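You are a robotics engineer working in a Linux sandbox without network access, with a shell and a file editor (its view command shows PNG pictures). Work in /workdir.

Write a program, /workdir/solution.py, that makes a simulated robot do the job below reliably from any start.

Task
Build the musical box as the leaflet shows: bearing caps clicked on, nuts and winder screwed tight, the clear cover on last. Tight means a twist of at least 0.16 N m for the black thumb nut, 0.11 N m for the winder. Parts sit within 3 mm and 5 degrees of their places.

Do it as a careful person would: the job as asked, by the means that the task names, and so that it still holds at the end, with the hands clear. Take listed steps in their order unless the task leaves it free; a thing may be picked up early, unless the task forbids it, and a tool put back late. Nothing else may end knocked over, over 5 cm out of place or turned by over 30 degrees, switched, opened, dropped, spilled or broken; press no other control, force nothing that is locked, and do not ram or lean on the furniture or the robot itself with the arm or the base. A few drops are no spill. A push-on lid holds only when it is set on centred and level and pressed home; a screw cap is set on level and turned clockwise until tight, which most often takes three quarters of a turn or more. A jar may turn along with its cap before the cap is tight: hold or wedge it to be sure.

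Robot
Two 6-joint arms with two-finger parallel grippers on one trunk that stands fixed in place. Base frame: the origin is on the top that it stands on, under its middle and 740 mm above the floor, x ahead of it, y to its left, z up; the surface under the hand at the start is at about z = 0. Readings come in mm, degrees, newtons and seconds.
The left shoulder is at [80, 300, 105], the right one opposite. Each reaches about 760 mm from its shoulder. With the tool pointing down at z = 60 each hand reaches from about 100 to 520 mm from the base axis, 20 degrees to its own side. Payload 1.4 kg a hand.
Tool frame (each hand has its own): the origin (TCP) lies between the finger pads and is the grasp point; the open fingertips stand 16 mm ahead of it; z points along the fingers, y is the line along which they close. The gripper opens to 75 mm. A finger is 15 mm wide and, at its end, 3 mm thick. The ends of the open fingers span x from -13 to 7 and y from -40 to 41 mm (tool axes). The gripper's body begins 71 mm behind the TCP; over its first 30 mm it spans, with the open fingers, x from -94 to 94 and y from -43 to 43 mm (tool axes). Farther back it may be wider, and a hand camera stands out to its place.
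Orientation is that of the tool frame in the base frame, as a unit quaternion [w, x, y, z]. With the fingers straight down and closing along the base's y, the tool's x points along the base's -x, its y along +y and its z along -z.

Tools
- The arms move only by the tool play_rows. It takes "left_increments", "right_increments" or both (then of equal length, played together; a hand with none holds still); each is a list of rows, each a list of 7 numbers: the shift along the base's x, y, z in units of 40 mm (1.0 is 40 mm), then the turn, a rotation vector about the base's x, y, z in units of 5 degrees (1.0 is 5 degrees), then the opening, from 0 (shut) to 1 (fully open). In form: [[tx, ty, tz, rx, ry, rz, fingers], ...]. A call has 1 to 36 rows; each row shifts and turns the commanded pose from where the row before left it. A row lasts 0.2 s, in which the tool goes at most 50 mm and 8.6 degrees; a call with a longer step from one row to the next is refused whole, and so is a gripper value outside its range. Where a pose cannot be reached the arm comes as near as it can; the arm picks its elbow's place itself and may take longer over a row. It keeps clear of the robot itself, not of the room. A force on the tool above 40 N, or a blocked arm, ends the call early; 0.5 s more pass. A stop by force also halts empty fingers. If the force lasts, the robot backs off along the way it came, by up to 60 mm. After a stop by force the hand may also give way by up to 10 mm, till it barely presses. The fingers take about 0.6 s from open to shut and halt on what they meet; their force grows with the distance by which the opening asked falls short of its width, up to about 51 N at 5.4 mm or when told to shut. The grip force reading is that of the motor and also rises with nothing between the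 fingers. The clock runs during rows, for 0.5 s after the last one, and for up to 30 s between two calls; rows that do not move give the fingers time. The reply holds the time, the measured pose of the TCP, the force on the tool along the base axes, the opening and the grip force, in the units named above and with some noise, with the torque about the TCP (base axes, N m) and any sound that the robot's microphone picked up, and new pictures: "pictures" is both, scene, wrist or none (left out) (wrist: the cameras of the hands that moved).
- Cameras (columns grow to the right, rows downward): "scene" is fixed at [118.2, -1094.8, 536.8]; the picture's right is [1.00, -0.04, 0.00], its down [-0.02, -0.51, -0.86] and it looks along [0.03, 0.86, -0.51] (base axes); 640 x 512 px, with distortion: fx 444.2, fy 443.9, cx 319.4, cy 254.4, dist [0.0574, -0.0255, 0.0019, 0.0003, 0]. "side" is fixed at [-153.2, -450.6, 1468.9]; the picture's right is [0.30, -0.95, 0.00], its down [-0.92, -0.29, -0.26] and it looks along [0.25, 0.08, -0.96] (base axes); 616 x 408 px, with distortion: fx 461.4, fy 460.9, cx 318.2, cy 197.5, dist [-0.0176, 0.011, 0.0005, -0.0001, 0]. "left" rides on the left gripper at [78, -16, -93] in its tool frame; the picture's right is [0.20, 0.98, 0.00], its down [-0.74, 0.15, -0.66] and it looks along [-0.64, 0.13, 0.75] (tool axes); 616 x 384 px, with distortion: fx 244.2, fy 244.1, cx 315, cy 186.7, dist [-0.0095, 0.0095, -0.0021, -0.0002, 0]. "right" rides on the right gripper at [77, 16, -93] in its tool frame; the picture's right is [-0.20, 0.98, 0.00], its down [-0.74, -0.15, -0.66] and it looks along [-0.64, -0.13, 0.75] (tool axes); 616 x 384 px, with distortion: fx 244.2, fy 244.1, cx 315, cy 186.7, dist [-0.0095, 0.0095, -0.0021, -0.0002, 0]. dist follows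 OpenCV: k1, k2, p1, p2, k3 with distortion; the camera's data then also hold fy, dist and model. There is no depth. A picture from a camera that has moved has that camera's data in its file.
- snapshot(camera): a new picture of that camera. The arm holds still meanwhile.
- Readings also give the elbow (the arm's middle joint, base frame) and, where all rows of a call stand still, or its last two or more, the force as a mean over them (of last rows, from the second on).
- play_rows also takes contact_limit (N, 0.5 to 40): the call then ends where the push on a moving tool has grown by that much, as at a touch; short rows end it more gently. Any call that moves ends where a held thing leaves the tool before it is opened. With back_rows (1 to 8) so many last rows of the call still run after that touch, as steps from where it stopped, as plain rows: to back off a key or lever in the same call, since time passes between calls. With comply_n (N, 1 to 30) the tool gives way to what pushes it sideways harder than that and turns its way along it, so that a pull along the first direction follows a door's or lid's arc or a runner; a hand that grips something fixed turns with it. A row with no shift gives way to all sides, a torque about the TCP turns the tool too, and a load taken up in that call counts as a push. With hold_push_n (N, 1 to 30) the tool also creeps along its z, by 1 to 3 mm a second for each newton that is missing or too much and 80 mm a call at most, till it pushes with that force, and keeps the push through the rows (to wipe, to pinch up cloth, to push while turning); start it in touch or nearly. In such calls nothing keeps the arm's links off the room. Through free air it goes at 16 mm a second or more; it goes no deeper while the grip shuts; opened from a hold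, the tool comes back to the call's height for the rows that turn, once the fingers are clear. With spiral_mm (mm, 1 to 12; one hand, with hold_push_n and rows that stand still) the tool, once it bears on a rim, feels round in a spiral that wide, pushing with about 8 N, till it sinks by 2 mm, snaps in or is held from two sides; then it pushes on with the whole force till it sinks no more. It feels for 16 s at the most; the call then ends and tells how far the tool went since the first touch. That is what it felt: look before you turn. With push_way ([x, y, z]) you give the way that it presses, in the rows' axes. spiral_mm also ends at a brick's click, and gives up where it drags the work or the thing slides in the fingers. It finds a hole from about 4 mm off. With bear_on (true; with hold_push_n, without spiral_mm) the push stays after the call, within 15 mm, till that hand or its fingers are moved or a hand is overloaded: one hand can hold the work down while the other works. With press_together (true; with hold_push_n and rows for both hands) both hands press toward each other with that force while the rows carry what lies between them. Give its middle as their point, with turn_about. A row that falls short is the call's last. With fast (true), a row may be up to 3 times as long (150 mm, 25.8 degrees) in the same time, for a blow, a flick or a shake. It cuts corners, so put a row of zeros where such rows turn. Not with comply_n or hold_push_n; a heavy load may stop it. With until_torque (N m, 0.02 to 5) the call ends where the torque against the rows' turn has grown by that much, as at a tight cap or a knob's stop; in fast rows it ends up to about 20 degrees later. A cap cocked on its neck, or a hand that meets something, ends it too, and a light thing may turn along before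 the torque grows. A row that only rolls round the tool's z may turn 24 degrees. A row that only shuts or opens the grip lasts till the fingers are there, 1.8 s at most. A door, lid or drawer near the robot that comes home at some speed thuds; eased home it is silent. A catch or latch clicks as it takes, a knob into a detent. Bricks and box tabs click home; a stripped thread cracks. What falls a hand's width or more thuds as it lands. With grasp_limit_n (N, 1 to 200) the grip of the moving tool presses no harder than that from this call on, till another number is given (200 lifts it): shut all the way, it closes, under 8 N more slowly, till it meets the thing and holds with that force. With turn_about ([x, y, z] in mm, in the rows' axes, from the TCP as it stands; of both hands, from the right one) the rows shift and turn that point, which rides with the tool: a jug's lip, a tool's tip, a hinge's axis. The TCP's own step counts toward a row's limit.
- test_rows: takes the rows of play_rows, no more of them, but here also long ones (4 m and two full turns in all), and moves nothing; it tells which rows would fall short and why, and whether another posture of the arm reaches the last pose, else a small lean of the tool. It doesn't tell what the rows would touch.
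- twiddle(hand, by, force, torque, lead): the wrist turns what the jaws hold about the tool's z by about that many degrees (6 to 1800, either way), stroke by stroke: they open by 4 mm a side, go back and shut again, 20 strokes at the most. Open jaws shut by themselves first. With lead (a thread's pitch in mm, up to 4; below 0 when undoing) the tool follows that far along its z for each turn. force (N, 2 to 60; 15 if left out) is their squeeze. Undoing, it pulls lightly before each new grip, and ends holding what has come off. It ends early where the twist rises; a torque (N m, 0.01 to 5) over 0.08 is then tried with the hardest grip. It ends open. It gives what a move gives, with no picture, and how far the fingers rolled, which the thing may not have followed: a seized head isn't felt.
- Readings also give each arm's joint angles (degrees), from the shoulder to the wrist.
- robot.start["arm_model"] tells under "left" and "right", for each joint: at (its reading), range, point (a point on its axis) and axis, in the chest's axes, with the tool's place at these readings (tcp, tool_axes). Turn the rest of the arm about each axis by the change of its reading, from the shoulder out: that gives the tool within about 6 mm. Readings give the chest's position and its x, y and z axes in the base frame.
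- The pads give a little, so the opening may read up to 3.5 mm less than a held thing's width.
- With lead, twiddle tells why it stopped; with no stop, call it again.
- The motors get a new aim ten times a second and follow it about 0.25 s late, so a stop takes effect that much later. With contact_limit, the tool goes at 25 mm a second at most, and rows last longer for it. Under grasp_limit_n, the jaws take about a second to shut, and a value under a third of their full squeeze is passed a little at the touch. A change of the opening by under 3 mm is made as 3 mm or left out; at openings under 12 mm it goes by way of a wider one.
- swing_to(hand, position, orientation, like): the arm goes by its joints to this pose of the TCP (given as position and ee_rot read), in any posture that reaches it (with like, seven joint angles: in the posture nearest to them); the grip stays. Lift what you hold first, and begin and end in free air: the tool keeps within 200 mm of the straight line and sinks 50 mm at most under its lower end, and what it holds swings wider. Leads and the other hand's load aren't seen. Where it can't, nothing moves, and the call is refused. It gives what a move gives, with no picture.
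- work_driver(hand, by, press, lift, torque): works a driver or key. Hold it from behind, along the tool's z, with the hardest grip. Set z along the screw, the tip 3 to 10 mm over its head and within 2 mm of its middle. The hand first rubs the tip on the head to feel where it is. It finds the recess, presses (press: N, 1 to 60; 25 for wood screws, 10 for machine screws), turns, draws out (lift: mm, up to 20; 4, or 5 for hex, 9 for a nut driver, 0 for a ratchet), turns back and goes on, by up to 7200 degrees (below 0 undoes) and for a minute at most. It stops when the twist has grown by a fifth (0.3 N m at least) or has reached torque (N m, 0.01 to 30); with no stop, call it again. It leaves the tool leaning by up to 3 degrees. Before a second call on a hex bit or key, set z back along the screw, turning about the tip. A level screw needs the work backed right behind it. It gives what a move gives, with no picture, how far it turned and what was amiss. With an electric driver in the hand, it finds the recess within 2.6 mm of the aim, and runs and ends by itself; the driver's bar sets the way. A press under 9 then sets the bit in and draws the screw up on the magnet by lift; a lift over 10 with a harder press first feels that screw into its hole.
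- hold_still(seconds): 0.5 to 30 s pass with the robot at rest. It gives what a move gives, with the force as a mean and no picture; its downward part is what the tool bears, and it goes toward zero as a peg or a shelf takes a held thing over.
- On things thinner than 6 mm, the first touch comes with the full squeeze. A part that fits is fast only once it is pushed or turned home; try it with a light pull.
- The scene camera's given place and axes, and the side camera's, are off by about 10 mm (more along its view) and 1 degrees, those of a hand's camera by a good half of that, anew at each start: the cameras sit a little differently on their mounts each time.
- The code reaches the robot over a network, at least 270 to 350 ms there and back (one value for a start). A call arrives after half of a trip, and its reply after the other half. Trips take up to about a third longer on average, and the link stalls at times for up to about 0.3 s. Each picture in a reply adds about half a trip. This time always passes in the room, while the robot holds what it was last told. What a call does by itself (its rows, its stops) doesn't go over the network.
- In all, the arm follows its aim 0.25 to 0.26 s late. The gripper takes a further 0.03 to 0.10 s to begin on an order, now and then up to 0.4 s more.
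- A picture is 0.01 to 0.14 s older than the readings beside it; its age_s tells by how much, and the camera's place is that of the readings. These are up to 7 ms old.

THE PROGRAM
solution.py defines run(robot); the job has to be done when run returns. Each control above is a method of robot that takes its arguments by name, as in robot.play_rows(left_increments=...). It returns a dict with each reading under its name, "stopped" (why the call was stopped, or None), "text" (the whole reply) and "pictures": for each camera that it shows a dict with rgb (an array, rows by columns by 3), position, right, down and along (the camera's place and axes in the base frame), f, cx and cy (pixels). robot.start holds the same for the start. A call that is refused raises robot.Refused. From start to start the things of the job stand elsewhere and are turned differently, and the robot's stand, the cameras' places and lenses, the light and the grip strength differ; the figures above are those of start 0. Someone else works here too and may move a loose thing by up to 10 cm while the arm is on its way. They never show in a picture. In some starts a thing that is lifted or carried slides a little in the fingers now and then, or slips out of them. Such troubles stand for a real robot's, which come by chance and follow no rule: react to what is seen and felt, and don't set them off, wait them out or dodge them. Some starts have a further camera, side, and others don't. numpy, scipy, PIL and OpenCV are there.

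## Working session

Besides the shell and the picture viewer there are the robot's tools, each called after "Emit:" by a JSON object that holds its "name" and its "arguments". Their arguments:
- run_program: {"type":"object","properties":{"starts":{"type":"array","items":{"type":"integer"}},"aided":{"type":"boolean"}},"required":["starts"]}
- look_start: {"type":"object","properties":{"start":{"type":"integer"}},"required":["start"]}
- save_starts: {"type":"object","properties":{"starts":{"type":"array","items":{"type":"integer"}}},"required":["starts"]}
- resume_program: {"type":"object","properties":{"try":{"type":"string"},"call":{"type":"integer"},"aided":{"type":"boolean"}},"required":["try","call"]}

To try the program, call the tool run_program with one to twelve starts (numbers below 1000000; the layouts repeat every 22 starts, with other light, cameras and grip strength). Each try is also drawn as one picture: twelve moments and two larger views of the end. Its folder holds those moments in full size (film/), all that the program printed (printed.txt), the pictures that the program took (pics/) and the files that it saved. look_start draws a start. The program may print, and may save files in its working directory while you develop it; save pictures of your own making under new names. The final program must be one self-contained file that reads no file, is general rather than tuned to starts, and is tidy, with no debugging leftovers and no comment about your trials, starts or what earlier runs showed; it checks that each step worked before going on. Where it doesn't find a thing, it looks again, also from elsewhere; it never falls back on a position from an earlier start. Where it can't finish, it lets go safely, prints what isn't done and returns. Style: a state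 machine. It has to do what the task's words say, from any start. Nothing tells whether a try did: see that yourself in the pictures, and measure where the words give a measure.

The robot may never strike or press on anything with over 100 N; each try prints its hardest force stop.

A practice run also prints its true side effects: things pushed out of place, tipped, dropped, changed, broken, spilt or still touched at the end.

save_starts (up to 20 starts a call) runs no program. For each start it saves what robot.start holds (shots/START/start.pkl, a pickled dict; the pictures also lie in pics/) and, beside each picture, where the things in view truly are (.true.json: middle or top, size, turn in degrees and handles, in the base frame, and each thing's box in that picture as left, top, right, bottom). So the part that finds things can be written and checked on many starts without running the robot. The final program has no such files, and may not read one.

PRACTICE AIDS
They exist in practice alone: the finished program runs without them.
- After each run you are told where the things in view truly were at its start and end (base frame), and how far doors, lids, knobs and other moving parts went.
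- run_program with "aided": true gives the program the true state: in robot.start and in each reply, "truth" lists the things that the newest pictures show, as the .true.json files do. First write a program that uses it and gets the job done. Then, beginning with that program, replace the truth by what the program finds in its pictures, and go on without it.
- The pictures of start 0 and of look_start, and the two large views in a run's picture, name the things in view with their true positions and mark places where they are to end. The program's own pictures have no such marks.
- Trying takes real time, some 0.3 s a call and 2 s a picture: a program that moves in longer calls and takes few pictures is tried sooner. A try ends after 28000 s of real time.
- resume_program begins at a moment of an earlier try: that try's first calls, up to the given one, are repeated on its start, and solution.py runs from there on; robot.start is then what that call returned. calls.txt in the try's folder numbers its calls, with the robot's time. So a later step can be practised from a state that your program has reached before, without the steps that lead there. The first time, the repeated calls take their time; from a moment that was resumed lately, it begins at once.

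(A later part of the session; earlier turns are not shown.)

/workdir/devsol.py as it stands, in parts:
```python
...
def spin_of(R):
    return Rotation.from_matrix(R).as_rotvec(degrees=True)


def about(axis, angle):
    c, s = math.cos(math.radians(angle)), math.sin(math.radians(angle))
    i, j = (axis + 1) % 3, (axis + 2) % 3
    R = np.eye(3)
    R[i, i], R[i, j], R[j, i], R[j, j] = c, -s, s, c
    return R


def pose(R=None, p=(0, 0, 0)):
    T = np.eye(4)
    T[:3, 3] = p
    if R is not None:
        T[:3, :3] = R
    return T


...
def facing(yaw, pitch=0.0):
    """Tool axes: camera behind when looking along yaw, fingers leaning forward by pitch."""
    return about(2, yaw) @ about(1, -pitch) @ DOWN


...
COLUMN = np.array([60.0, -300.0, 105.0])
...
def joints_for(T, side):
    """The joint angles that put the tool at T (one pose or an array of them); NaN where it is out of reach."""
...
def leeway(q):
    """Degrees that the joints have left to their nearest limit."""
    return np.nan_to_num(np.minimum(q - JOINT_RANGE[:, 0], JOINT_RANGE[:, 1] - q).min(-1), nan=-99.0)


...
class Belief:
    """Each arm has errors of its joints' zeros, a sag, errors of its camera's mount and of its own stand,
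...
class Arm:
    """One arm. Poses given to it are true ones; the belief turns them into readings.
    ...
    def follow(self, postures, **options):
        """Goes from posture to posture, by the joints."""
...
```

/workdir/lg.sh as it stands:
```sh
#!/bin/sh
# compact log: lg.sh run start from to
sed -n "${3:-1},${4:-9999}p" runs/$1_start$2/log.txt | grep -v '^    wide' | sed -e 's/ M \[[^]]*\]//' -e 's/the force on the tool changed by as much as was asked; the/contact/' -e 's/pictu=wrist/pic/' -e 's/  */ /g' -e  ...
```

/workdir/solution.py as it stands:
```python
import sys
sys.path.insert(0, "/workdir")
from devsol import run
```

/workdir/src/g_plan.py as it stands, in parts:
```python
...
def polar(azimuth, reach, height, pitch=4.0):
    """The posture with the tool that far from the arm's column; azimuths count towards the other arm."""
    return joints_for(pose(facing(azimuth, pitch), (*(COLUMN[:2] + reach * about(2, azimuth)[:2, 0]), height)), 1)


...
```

```bash
cd /workdir; ./lg.sh 015 19 | grep -v '^== \(LOCATE\|RECOVER\)' | grep -v '^#\([0-9]\|1[0-9]\|2[012]\) ' | W=330 cut -c1-260 | grep -v 'meas base\|find took' | head -150; grep -n 'STOP\|reach' runs/015_start19/log.txt | cut -c1-20 | head -0
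```

```text
== SURVEY brake [call 0, setbacks 0]
fingers right True
fingers left True
 FOUND base [281.29 -159.88 -0.01] yaw 0 merit 0.58
 FOUND leaflet [534.23 -362.14 0.] yaw 0 merit 0.45
 FOUND cylinder [374.57 -620.89 14.74] yaw 167 merit 0.42
 FOUND comb [380.77 -382.92 14.04] yaw -0 merit 0.74
 FOUND bar [442.42 -383.96 13.75] yaw -1 merit 0.60
 FOUND barrel [240.52 -528.74 0.06] yaw 1 merit 0.58
 FOUND cover [447.07 -184.57 -0.02] yaw 2 merit 0.41
 FOUND comb rest [400.04 -383.45 -0.03] yaw -1 merit 0.40
 FOUND cylinder rest [226.63 -403. 0.04] yaw 90 merit 0.75
 FOUND cap [407.35 -484.34 4.99] yaw -116 merit 0.52
 FOUND cap [407.2 -484.34 5.] yaw -118 merit 0.43
 FOUND nut [171.03 -235.54 -0.01] yaw -1 merit 0.69
 FOUND nut [175.15 -591.83 0.03] yaw -2 merit 0.67
 FOUND winder [287.59 -347.43 9.8] yaw 38 merit 0.54
 FOUND brake [453.27 -476.04 -0.06] yaw 113 merit 0.42
 FOUND wheel [136.75 -384.16 0.01] yaw -1 merit 0.70
== CALIBRATE brake [call 13, setbacks 0]
== NEXT_STEP brake [call 22, setbacks 0]
== PLAN brake [call 22, setbacks 0]
 leg right 1 last part at [451.37 -476.58 -0.06] cpu 0.0
== GRASP brake [call 22, setbacks 0]
#23 t100 l n19 [-39.2 637.1 44.6 -2.5 15.9 83.6] -> p [176.6, 465.4, 168.9] F [1.1, 0.7, 0.3] gap 0.0 41.9 
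#24 t103 r n8 [271.6 -6.2 -114.4 -4.8 -1.1 -11.8] pic -> p [445.7, -470.1, 56.8] F [-0.6, 0.3, -0.5] gap 29.0 0.1 
 meas brake sup 0.70 share 0.87 surp 0.7 [0.63 1. 0.95] [-1.72 1.3 0.47 0.08 -0.01 -0.27]
 meas comb rest sup 0.87 share 0.02 surp 0.7 [0.98 0.94 0.75] [0. -1.59 0.08 -0.02 -0. -0.35]
 meas cap sup 0.78 share 0.12 surp 0.8 [0.92 0.99 0.83] [1.33 -0.5 -1.26 0.01 0.35 -0.07]
 meas cap sup 0.00 share 0.00 surp 0.0 [0.93 0.6 0.6] [-30.77 0.11 63.13 -0.11 1.06 -0.07]
 meas comb sup 0.84 share 0.20 surp 0.8 [0.98 0.99 0.97] [-1.07 -1.27 0.34 -0.02 0.1 0.44]
 meas bar sup 0.81 share 0.32 surp 0.8 [0.85 1. 0.85] [-0.4 -1.47 -0.07 -0.06 -0.24 -0.33]
#25 t105 r n2 [0.6 -3.1 -11.2 -0.5 0.3 -0.3] pic -> p [446.5, -473.5, 45.3] F [0.9, 0.1, 0.9] gap 29.0 0.0 
 meas brake sup 0.69 share 0.87 surp 3.5 [0.62 1. 0.95] [0.67 -0.42 -0.34 -0.08 -0.12 0.47]
#26 t107 r n6 [-0. 0.6 -20.4 0.3 -0.2 0.3] conta=5.0 -> p [447.2, -473.0, 24.9] F [1.3, 0.1, 0.8] gap 29.0 0.1 
#27 t108 r n1 [0. 0. 0. 0. 0. 0.] -> p [446.8, -473.1, 24.7] F [0.8, 0.2, 2.2] gap 7.7 54.2 
#28 t110 r n4 [-0. 0.1 30. -0. -0. 0.] pic -> p [447.2, -473.3, 51.7] F [-0.2, 0.3, -0.3] gap 7.7 54.8 
 meas brake sup 0.64 share 0.59 surp 1.4 [0.52 1. 0.99] [-0.45 -0.16 0.11 0.23 0.46 1.26]
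== PLAN brake [call 28, setbacks 0]
 leg right * last part at [449.81 -478.32 26.75] cpu 0.0
== INSERT brake [call 28, setbacks 0]
#29 t116 r n22 [-193.7 218.5 50.5 5.6 2.1 155.8] pic -> p [253.9, -254.4, 104.1] F [-0.4, -0.3, -1.3] gap 7.7 55.1 
 off [0.22 0.4 44.27] tilt 0.4
 meas brake sup 0.68 share 0.59 surp 0.5 [0.63 0.01 0.] [0.07 -0. 0.03 -0.19 -0.42 -0.02]
#30 t118 r n4 [-0.5 -0.1 -11.7 -0.3 -0.3 0.3] conta=8.0 pic -> p [252.8, -253.9, 92.7] F [-0.7, 0.1, 1.2] gap 7.7 55.3 
 off [-0.58 0.71 32.78] tilt 0.1
 meas brake sup 0.64 share 0.59 surp 0.5 [0.63 0.04 0.] [-0.01 0.06 0.02 -0.02 -0.09 0.]
#31 t120 r n2 [0.3 -0.3 -2.1 -0.2 0.1 -0.2] -> p [253.3, -254.3, 90.7] F [-0.5, -0.6, 0.4] gap 7.7 55.2 
 off [0.19 -0.09 30.57] tilt 0.2
#32 t122 r n6 [-0.2 0.2 -8.1 -0.2 0. -0.] conta=6.0 -> p [253.6, -254.2, 82.4] F [0.0, 0.7, -0.2] gap 7.7 55.0 
 off [0.35 -0.06 22.22] tilt 0.3
#33 t125 r n10 [-0.1 0.1 -25.2 -0. 0. -0.] conta=6.0 -> p [252.9, -254.0, 60.8] F [0.3, 0.5, 0.1] gap 7.7 55.2 STOP row 10 (right hand): contact 
 off [-0.34 0.16 0.65] tilt 0.3
#34 t126 r n2 [0. 0. 0. 0. 0. 0.] -> p [252.9, -253.9, 60.8] F [-0.8, 0.2, -0.6] gap 14.6 0.1 
#35 t128 r n3 [0.1 -0.1 30. 0. -0. 0.] pic -> p [252.6, -253.7, 90.7] F [-0.3, 0.2, -0.5] gap 14.6 0.0 
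== VERIFY brake [call 35, setbacks 0]
 insp brake sup 0.57 share 0.80 surp 0.8 [0.69 0. 0.] [0.2 0.52 0.65 -0.06 0.49 -0.05]
 SITS True [-0.52 0.2 0.65] tilt 0.5
== NEXT_STEP wheel [call 35, setbacks 0]
== PLAN wheel [call 35, setbacks 0]
 leg right 0 last part at [133.4 -383.2 0.01] cpu 0.0
== GRASP wheel [call 35, setbacks 0]
#36 t132 r n11 [-120.4 -123.7 -39.3 -4. 5.4 -60.3] pic -> p [161.7, -367.1, 63.7] F [0.5, -0.5, -0.2] gap 46.7 0.0 STOP row 11 (right hand): the arm was blocked (arm near the robot's body); the comma stops so far: 1
!! SETBACK the arm was stopped on its way @ follow < move < travel < take < grasp
== PLAN wheel [call 36, setbacks 1]
 leg right 0 last part at [133.4 -383.2 0.01] cpu 0.1
== GRASP wheel [call 36, setbacks 1]
#37 t133 r n2 [-30.2 -10.6 -12.9 -0.7 2.8 4.2] pic -> p [147.9, -372.5, 57.7] F [0.4, -0.1, 0.9] gap 46.7 0.0 right hand out of reach, approached as far as the arm can: row 1 (row 1: the arm would meet the robot's body; short by 1
!! SETBACK the arm fell short @ play < follow < move < travel < take < grasp
== PLAN wheel [call 37, setbacks 2]
 leg right 0 last part at [133.4 -383.2 0.01] cpu 0.1
== GRASP wheel [call 37, setbacks 2]
#38 t142 r n34 [-14.1 -1.8 -7.7 9.9 -8.3 -192.5] pic -> p [138.2, -385.0, 62.0] F [0.4, -0.7, 1.0] gap 46.7 0.1 right hand out of reach, approached as far as the arm can: row 33 (row 33: the arm would meet the robot's body; short 
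!! SETBACK the arm fell short @ play < follow < move < travel < take < grasp
== PLAN wheel [call 38, setbacks 3]
 leg right 1 last part at [133.4 -383.2 0.01] cpu 0.2
== GRASP wheel [call 38, setbacks 3]
#39 t145 r n10 [-4.9 10.6 -11.4 -6.9 8.2 15.1] pic -> p [140.8, -381.2, 62.1] F [1.1, -0.4, 0.5] gap 46.7 0.0 right hand out of reach, approached as far as the arm can: row 9 (row 9: the arm would meet the robot's body; short by 1
!! SETBACK the arm fell short @ play < follow < move < travel < take < grasp
== PLAN wheel [call 39, setbacks 4]
 leg right 5 last part at [133.4 -383.2 0.01] cpu 0.2
== GRASP wheel [call 39, setbacks 4]
#40 t153 r n28 [-6.8 2.8 -9. -5.2 12.2 149.9] pic -> p [133.3, -377.9, 53.2] F [-0.1, 0.2, -0.3] gap 46.7 0.0 stops so far: 1
 meas wheel sup 0.83 share 1.00 surp 1.5 [0.84 1. 0.98] [-2.84 -0.02 2.06 -0.14 0.31 1.07]
 meas cylinder rest sup 0.67 share 0.51 surp 0.6 [0.99 0.97 0.77] [0.79 1.08 0.13 -0.08 -0.08 0.24]
#41 t155 r n2 [-1.5 -0.4 -12. -0.5 0.9 0.5] pic -> p [131.8, -378.3, 41.6] F [-0.4, 0.0, -0.2] gap 46.7 0.1 stops so far: 1
 meas wheel sup 0.76 share 1.00 surp 1.5 [0.82 1. 0.96] [0. 0.17 0.83 -0.16 0.13 -0.42]
#42 t157 r n5 [0.2 0.1 -17.6 -0. 0.2 -0.2] conta=5.0 -> p [131.8, -378.8, 24.1] F [0.0, -0.7, 0.2] gap 46.7 0.1 stops so far: 1
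#43 t158 r n1 [0. 0. 0. 0. 0. 0.] -> p [131.8, -379.3, 23.3] F [0.1, -0.4, 0.4] gap 10.6 55.2 stops so far: 1
#44 t160 r n3 [0.1 0. 30. -0. -0. 0.] pic -> p [131.3, -378.6, 53.0] F [0.3, 0.0, -0.8] gap 10.6 55.4 stops so far: 1
 meas wheel sup 0.77 share 0.65 surp 1.8 [0.73 1. 0.97] [0.46 -0.18 1.72 -0.25 0.06 0.02]
== PLAN wheel [call 44, setbacks 4]
 leg right * last part at [132.57 -384.2 30.34] cpu 0.0
== INSERT wheel [call 44, setbacks 4]
#45 t165 r n19 [165.9 125.9 36.7 17.2 -2.9 -103.9] pic -> p [298.3, -253.7, 89.4] F [-0.1, -1.1, 0.0] gap 10.4 55.1 stops so far: 1
 off [1.25 -1.17 36.18] tilt 0.4
 meas wheel sup 0.70 share 0.63 surp 0.9 [0.55 1. 0.13] [0.41 -0.1 0.11 -0.11 -0.72 0.06]
#46 t167 r n3 [-1.7 2.2 -9.3 1.7 0. 0.1] conta=8.0 pic -> p [297.0, -251.1, 80.3] F [1.5, 0.7, 1.3] gap 10.4 55.1 stops so far: 1
 off [0.28 0.58 26.49] tilt 0.3
 meas wheel sup 0.69 share 0.63 surp 0.7 [0.54 1. 0.06] [0.29 -0.07 -0.3 0.02 -0.4 0.11]
#47 t169 r n2 [-0.3 -1.1 -1.9 0.2 -0.2 0.1] -> p [296.0, -252.4, 78.3] F [0.7, -0.6, 0.5] gap 10.4 54.2 stops so far: 1
 off [-0.84 -0.23 24.19] tilt 0.4
#48 t170 r n2 [0.7 0.2 0.1 0.2 -0.3 0.1] -> p [296.9, -251.8, 78.2] F [0.8, 0.5, -0.2] gap 10.4 54.5 stops so far: 1
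 off [0.24 0.44 24.18] tilt 0.1
#49 t172 r n5 [-0.2 -0.4 -7.8 0. 0.1 0.2] conta=6.0 -> p [297.1, -253.1, 71.1] F [0.4, -0.4, 1.1] gap 10.4 55.3 stops so far: 1
 off [0.51 -0.82 17.08] tilt 0.5
#50 t175 r n8 [-0.1 0. -20. -0. -0. -0.] conta=6.0 -> p [296.8, -252.0, 53.4] F [-0.1, -0.2, 0.4] gap 10.4 55.4 STOP row 8 (right hand): contact stops so far: 1
 off [0.23 0.38 -0.61] tilt 0.7
#51 t176 r n2 [0. 0. 0. 0. 0. 0.] -> p [296.7, -251.9, 53.4] F [-1.0, 0.1, 0.0] gap 17.4 0.1 stops so far: 1
#52 t178 r n3 [0.2 -0. 30. 0. 0. 0.] pic -> p [296.9, -251.9, 82.9] F [-0.8, -0.3, -0.2] gap 17.4 0.0 stops so far: 1
== VERIFY wheel [call 52, setbacks 4]
 insp wheel sup 0.75 share 0.63 surp 0.8 [0.74 1. 0.] [0.25 0.36 -2.53 0.21 -0.02 -0.28]
 SITS False [0.36 -0.25 -2.53] tilt 0.2
#53 t182 r n15 [-27.3 -6.9 29.4 -21. -15.8 97.7] pic -> p [269.6, -259.2, 111.9] F [0.5, -0.2, 0.8] gap 17.4 0.1 stops so far: 1
 insp wheel sup 0.75 share 0.90 surp 0.5 [0.82 1. 0.] [-0.18 -0.06 0.47 0.78 0.48 -0.37]
 SITS True [-0.06 0.18 0.47] tilt 0.9
== NEXT_STEP cover [call 53, setbacks 4]
== PLAN cover [call 53, setbacks 0]
 leg right 10 last part at [445.53 -185.85 -0.08] cpu 0.0
== GRASP cover [call 53, setbacks 0]
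#54 t185 r n7 [169.4 71.2 17.8 4.9 -15. 21.3] pic -> p [437.5, -186.7, 130.5] F [-1.9, -0.2, 0.0] gap 36.4 0.2 stops so far: 1
 meas cover sup 0.60 share 0.65 surp 2.3 [0.54 0.84 0.17] [0.61 0.2 -1.89 0.13 0.22 0.06]
 meas comb rest sup 0.00 share 0.00 surp 0.0 [0. 0. 0.] [0. 0. 0. 0. 0. 0.]
 meas comb sup 0.00 share 0.00 surp 0.0 [0. 0. 0.] [0. 0. 0. 0. 0. 0.]
 meas bar sup 0.00 share 0.00 surp 0.0 [0. 0. 0.] [0. 0. 0. 0. 0. 0.]
#55 t187 r n2 [2.1 -1.2 -13.1 0.4 0.1 0.3] pic -> p [440.4, -188.6, 116.8] F [0.1, 0.5, -0.1] gap 36.4 0.0 stops so far: 1
 meas cover sup 0.59 share 0.66 surp 5.3 [0.5 0.82 0.17] [0.62 -1.2 -0.51 0.01 0.02 -0.37]
#56 t190 r n5 [-0.5 -0.2 -18.8 -0.1 0.2 -0.1] conta=5.0 -> p [440.2, -189.4, 98.1] F [0.4, -0.1, 0.5] gap 36.4 0.0 stops so far: 1
#57 t191 r n1 [0. 0. 0. 0. 0. 0.] -> p [440.6, -189.3, 98.2] F [-2.3, -0.8, 0.3] gap 22.9 55.0 stops so far: 1
#58 t192 r n5 [0.3 -0.1 45. 0. -0. -0.] pic -> p [438.9, -189.6, 141.2] F [0.2, -0.4, -2.9] gap 22.9 54.9 stops so far: 1
 meas cover sup 0.61 share 0.67 surp 1.1 [0.46 0.79 0.11] [0.18 0.12 -0.05 -0.11 -0.2 -0.39]
== PLAN cover [call 58, setbacks 0]
 leg right * last part at [443.47 -187.5 42.44] cpu 0.0
== INSERT cover [call 58, setbacks 0]
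#59 t196 r n6 [-163.4 23.7 59.3 -0.3 -0.4 -1.5] pic -> p [275.7, -165.8, 200.9] F [-0.8, -1.4, -5.1] gap 22.9 54.6 stops so far: 1
 off [0.16 0.27 80.14] tilt 0.2
 meas cover sup 0.61 share 0.67 surp 0.3 [0.35 0.57 0.03] [-0.15 -0.01 0.05 -0.01 0.06 0.02]
#60 t200 r n14 [-0.4 0.4 -62.9 -0.2 -0.3 -0.2] conta=8.0 pic -> p [275.4, -166.8, 139.1] F [1.1, 0.1, -3.1] gap 22.9 55.1 stops so far: 1
 off [-0.01 -1.86 18.33] tilt 0.3
 meas cover sup 0.52 share 0.67 surp 0.9 [0.35 0.88 0.1] [0.11 -0.05 -0.34 0.1 -0.16 0.09]
#61 t202 r n2 [0.6 1.6 -2.5 0.3 -0. -0.1] -> p [276.1, -165.9, 136.7] F [0.5, -0.7, -3.0] gap 22.9 55.0 stops so far: 1
 off [0.41 -0.86 15.4] tilt 0.2
#62 t203 r n2 [-0.1 0.7 -0.1 0.1 0.1 0.1] -> p [276.1, -165.9, 136.7] F [0.2, -0.4, -3.0] gap 22.9 55.1 stops so far: 1
 off [0.22 -0.92 15.38] tilt 0.1
#63 t205 r n2 [-0.1 0.7 -0.1 0.1 0. 0.1] -> p [276.3, -164.7, 135.8] F [0.2, 0.0, -3.1] gap 22.9 55.4 stops so far: 1
 off [0.51 0.74 14.51] tilt 0.2
#64 t206 r n5 [-0.4 -0.4 -7.2 -0.2 0.1 0.1] conta=6.0 -> p [275.7, -164.9, 130.1] F [-0.6, 0.3, -2.6] gap 22.9 55.4 stops so far: 1
 off [-0.28 -0.01 8.77] tilt 0.2
#65 t208 r n5 [-0.1 0. -11.8 -0. -0. 0.] conta=6.0 -> p [275.7, -164.6, 122.6] F [0.0, -0.1, -1.2] gap 22.9 54.4 STOP row 5 (right hand): contact stops so far: 1
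 off [-0.2 0.29 1.27] tilt 0.2
```

```bash
cd /workdir; cat src/a_*.py | sed -n '95,152p'; grep -h "meet the robot" -r runs/015_start19/log.txt | cut -c150-700; grep -l test_rows *.py; cat t18.py
```

```text
def apart(a, b):
    """How many mm and how many degrees two poses are apart."""
    return float(np.linalg.norm(b[:3, 3] - a[:3, 3])), float(np.linalg.norm(spin_of(b[:3, :3] @ a[:3, :3].T)))


def facing(yaw, pitch=0.0):
    """Tool axes: camera behind when looking along yaw, fingers leaning forward by pitch."""
    return about(2, yaw) @ about(1, -pitch) @ DOWN


# ---------------------------------------------------------------- kinematics

JOINT_RANGE = np.array([[-148, 173], [-88, 118], [2, 175], [-88, 88], [2, 178], [-118, 118]], float)
COLUMN = np.array([60.0, -300.0, 105.0])
SHOULDER, UPPER_ARM, FOREARM, WRIST, HAND = 20.0, 264.0, (-60.0, 0.0, 245.0), 74.0, (-44.0, 0.0, -166.0)


def mirrored(T, side):
    """The left arm (side -1) is the mirror image of the right one (side 1)."""
    m = np.array([1.0, side, 1.0, 1.0])
    return T * np.outer(m, m)


def links(q, side):
    """The frames behind the six joints, and the tool's."""
    steps = [pose(about(2, q[0]), COLUMN), pose(about(1, q[1]), (SHOULDER, 0, 0)), pose(about(1, q[2]), (0, 0, UPPER_ARM)),
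             pose(about(1, q[3] - 180), FOREARM), pose(about(0, 90 - q[4]), (0, 0, -WRIST)), pose(about(2, -q[5])),
             pose(DOWN, HAND)]
    frames, T = [], np.eye(4)
    for step in steps:
        T = T @ step
        frames.append(mirrored(T, side))
    return frames


def joints_for(T, side):
    """The joint angles that put the tool at T (one pose or an array of them); NaN where it is out of reach."""
    T = mirrored(T, side)
    x, y, z = np.moveaxis(T[..., :3, :] @ (HAND[0], 0, HAND[2], 1) - COLUMN, -1, 0)
    q0 = np.arctan2(y, x)
    cos, sin = np.cos(q0)[..., None], np.sin(q0)[..., None]
    out, across = cos * T[..., 0, :] + sin * T[..., 1, :], cos * T[..., 1, :] - sin * T[..., 0, :]
    swing, roll = np.arcsin(np.clip(across[..., 2], -1, 1)), np.arctan2(across[..., 0], across[..., 1])
    pitch = np.arctan2(out[..., 2], -T[..., 2, 2])
    r, h = np.hypot(x, y) - SHOULDER - WRIST * np.sin(pitch), z + WRIST * np.cos(pitch)
    forearm = math.hypot(FOREARM[0], FOREARM[2])
    c = (r * r + h * h - UPPER_ARM ** 2 - forearm ** 2) / (2 * UPPER_ARM * forearm)
    bend = np.where(np.abs(c) < 1, np.arccos(np.clip(c, -1, 1)), np.nan)
    q1 = math.pi / 2 - np.arctan2(h, r) - np.arctan2(forearm * np.sin(bend), UPPER_ARM + forearm * c)
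    q2 = bend + math.atan2(-FOREARM[0], FOREARM[2])
    return wrap(np.degrees(np.stack([q0, q1, q2, math.pi - q1 - q2 - pitch, math.pi / 2 - swing, roll], -1)))


def leeway(q):
    """Degrees that the joints have left to their nearest limit."""
    return np.nan_to_num(np.minimum(q - JOINT_RANGE[:, 0], JOINT_RANGE[:, 1] - q).min(-1), nan=-99.0)
t hand out of reach, approached as far as the arm can: row 1 (row 1: the arm would meet the robot's body; short by 17.0 mm and 3.0 degrees) | stops so far: 1
1  right hand out of reach, approached as far as the arm can: row 33 (row 33: the arm would meet the robot's body; short by 18.0 mm and 1.0 degrees) | stops so far: 1
ight hand out of reach, approached as far as the arm can: row 9 (row 9: the arm would meet the robot's body; short by 14.0 mm and 1.0 degrees) | stops so far: 1
exp4.py
exec(open('hz.py').read())
SH={'base':BASE,'leaflet':LEAFLET,'comb rest':COMB_REST,'cylinder rest':CYLINDER_REST,**{k:v.shape for k,v in KINDS.items()}}
V=int(os.environ.get('V',0))
def log_rated(F,rated,pictures):
    if not V: return
    for k in {r[2] for r in rated}:
        o=[]
        if os.environ.get('K') and k not in os.environ['K'].split(','): continue
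        for m,T,n,p,f,sc in sorted([r for r in rated if r[2]==k],key=lambda r:-r[0])[:V]:
            n2,U=min(tp,key=lambda u:np.linalg.norm(T[:2,3]-u[1][:2,3]));d=np.linalg.norm(T[:2,3]-U[:2,3])
            o.append('%.2f[%s|%.2f]/%d:'%(m,' '.join('%d'%(100*x) for x in getattr(f,'parts',())),sc,pictures.index(p))+('%.0f,%.0f'%(d,wrap(bearing(T[:,0])-bearing(U[:,0]))) if n2==k and d<150 else n2 if d<50 else '?(%.0f,%.0f)'%tuple(T[:2,3])))
        print('   ',k,' '.join(o))
for s in map(int,sys.argv[1:]):
    start,rs=start_of(s);B=Belief();A=FakeArm(B,'right',start);A.load=None;B.see_fingers(A.pic(start));F=Finder(B);TB=Table(B)
    t=time.time();P=[A.pic(r) for r in rs];tp=true_parts(s)+[('base',true_base(s)),('leaflet',true_base(s)@shift(248,-200))]
    tp+=[('comb rest',dict(tp)['comb']@shift(20,0,-14))]
    G=[['base'],['leaflet'],['cover','comb','bar','cylinder','barrel'],['comb rest'],['cylinder rest'],['brake','wheel','nut','nut','winder','cap','cap']]
    G=[[B.add(k,SH[k]) for k in g] for g in G];B.base=G[0][0];print('start',s);tt=[]
    for g in G:
        t=time.time();get=lambda k:[b for b in B.bodies if b.name==k][0].T;n=g[0].name
        hint=None
        if n=='comb rest' and get('comb') is not None: hint=flat(*apply(get('comb'),(20,0,0))[:2],0,bearing(get('comb')[:,0]))
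        if n=='cylinder rest' and get('cylinder') is not None and get('cylinder')[2,3]>17: hint=flat(*get('cylinder')[:2,3],0,bearing(get('cylinder')[:,0]))
        if hint is not None: F.try_at(g[0],hint,P)
        if n=='leaflet': [TB.note(p) for p in P]
        F.find(g,P,(lambda x:x[:,0]>-60) if n=='base' else (lambda x:x[:,0]>B.base.T[0,3]+200) if n=='leaflet' else lambda x:TB.holds(x)&(x[:,1]<B.base.T[1,3]+130)&(x[:,0]<get('leaflet')[0,3]));tt.append('%.0f'%(time.time()-t))
    o=[]
    for b in B.bodies:
        if b.T is None: o.append(b.name+':MISSING');continue
        T=true_base(s)@inv(B.base.T)@b.T if B.base.T is not None else b.T
        c=[U for n,U in tp if n==b.name]
        if not c: o.append(b.name+':(%.0f,%.0f,%.0f)'%(*T[:2,3],bearing(T[:,0])));continue
        U=min(c,key=lambda U:np.linalg.norm(T[:2,3]-U[:2,3]));a=wrap(bearing(T[:,0])-bearing(U[:,0]))
        if b.name in('nut','wheel','barrel'):a=0
        if b.name in('bar','brake','cover','comb rest'):a=wrap(2*a)/2
        if b.name=='leaflet':T[1,3]=U[1,3]
        d=np.linalg.norm(T[:2,3]-U[:2,3]);o.append(b.name+':%.0f,%.0f,%.0f'%(d,T[2,3]-U[2,3],a)+('!!!' if d>10 or abs(a)>10 else ''))
    print('  ',tt,' '.join(o),flush=True)
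    pickle.dump((B,A,[(p.r) for p in P]),open(f'v/surv{s}.pkl','wb')) if 0 else 0
    cv2.imwrite(f'v/tab{s}.png',cv2.resize(np.uint8(TB.bare*100+TB.holds(TB.points).reshape(TB.CELLS)*50+np.minimum(TB.room([(b.shape,b.T) for b in B.bodies if b.T is not None]),50)*2)[::-1,::-1],None,fx=3,fy=3,interpolation=0))
```

```bash
cd /workdir; cat > exp6.py <<'E'

import pickle
def run(robot):
    B=Belief(); A=Arm('right',robot,B); out=[]
    def test(tag,poses):
        poses=[T for T in poses if leeway(joints_for(T,1))>1]
        if len(poses)<3: return
        way=[A.reading]+poses[:36]
        rows=[[*map(float,(b[:3,3]-a[:3,3])/40),*map(float,spin_of(b[:3,:3]@a[:3,:3].T)/5),0.55] for a,b in zip(way,way[1:])]
        try: r=robot.test_rows(right_increments=rows); out.append((tag,np.array(way[1:]),r['text']))
        except robot.Refused as e: out.append((tag,np.array(way[1:]),'REFUSED '+str(e)))
    A.follow([polar(-40,230,120)])
    for z in (20,60,110):
        for pitch in (-25,0,20,44):
            for yaw in range(-135,136,30):
                test(('in',z,pitch,yaw),[pose(facing(-40+yaw,pitch),(*(COLUMN[:2]+r*about(2,-40)[:2,0]),z)) for r in range(235,55,-5)])
    A.follow([polar(40,230,120)])
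    for z in (20,100,170):
        for r in (140,200,260,330):
            for pitch,yaw in ((4,0),(4,80),(4,-80),(30,0),(30,60),(30,-60)):
                test(('az',z,r,pitch,yaw),[pose(facing(az+yaw,pitch),(*(COLUMN[:2]+r*about(2,az)[:2,0]),z)) for az in range(40,130,3)])
    pickle.dump(out,open('tests.pkl','wb'))
    print(len(out)); print(out[3][2]); print(out[-3][2])
E
cat src/[a-f]_*.py src/g_*.py exp6.py > solution.py; python -c "import solution"
```

```text
(no output)
```

Emit:
{"name": "run_program", "arguments": {"starts": [1]}}

```text
start 1: the program ran to its end; ended at 76 s after 166 calls; force stops 0; side effects: none; picture: runs/016_start1/film.png
truly, at the start (base frame, mm): pinned cylinder middle [106.0, -73.0, 20.0], turned -73.0 degrees; steel comb middle [293.0, -117.0, 17.0], turned -95.0 degrees; copper clamp bar middle [353.0, -122.0, 16.0], turned -95.0 degrees; spring barrel middle [132.0, -248.0, 11.0], turned -88.0 degrees; governor wheel middle [429.0, -227.0, 9.0], turned -57.0 degrees; air brake middle [452.0, -37.0, 12.0], turned 20.0 degrees; clear cover middle [448.0, 140.0, 50.0], turned -90.0 degrees; bearing cap middle [329.0, -250.0, 5.0], turned 62.0 degrees; bearing cap middle [308.0, -30.0, 5.0], turned -81.0 degrees; black thumb nut middle [307.0, -203.0, 7.0], turned -46.0 degrees; black thumb nut middle [25.0, -142.0, 7.0], turned 6.0 degrees; winder middle [226.0, -223.0, 6.0], turned -151.0 degrees; key block middle [412.0, 438.0, 29.0], turned -90.0 degrees; key block middle [255.0, 438.0, 29.0], turned -90.0 degrees; musical box base middle [275.0, 140.0, 37.0], turned -90.0 degrees; comb rest middle [313.0, -118.0, 7.0], turned -95.0 degrees
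truly, at the end (base frame, mm): pinned cylinder middle [106.0, -73.0, 20.0], turned -73.0 degrees; steel comb middle [293.0, -117.0, 17.0], turned -95.0 degrees; copper clamp bar middle [353.0, -122.0, 16.0], turned -95.0 degrees; spring barrel middle [132.0, -248.0, 11.0], turned -88.0 degrees; governor wheel middle [429.0, -227.0, 9.0], turned -57.0 degrees; air brake middle [452.0, -37.0, 12.0], turned 20.0 degrees; clear cover middle [448.0, 140.0, 50.0], turned -90.0 degrees; bearing cap middle [329.0, -250.0, 5.0], turned 62.0 degrees; bearing cap middle [308.0, -30.0, 5.0], turned -81.0 degrees; black thumb nut middle [307.0, -203.0, 7.0], turned -46.0 degrees; black thumb nut middle [25.0, -142.0, 7.0], turned 6.0 degrees; winder middle [226.0, -223.0, 6.0], turned -151.0 degrees; comb rest middle [313.0, -118.0, 7.0], turned -95.0 degrees; key block middle [412.0, 438.0, 29.0], turned -90.0 degrees; cylinder rest middle [107.0, -75.0, 7.0], turned -73.0 degrees; key block middle [255.0, 438.0, 29.0], turned -90.0 degrees
164
right hand would fall short: row 26, 27, 28, 29, 30, 31, 32, 33, 34, 35, 36 (row 26: the arm would meet the robot's body; short by 8.0 mm and 0.0 degrees; no clear posture reaches the last pose from here)
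right hand would fall short: row 19, 20, 21, 22, 23, 24, 25, 26, 27, 28, 29, 30 (row 19: the arm would meet the robot's body; short by 3.0 mm and 1.0 degrees; another posture of the arm reaches the last pose)
```

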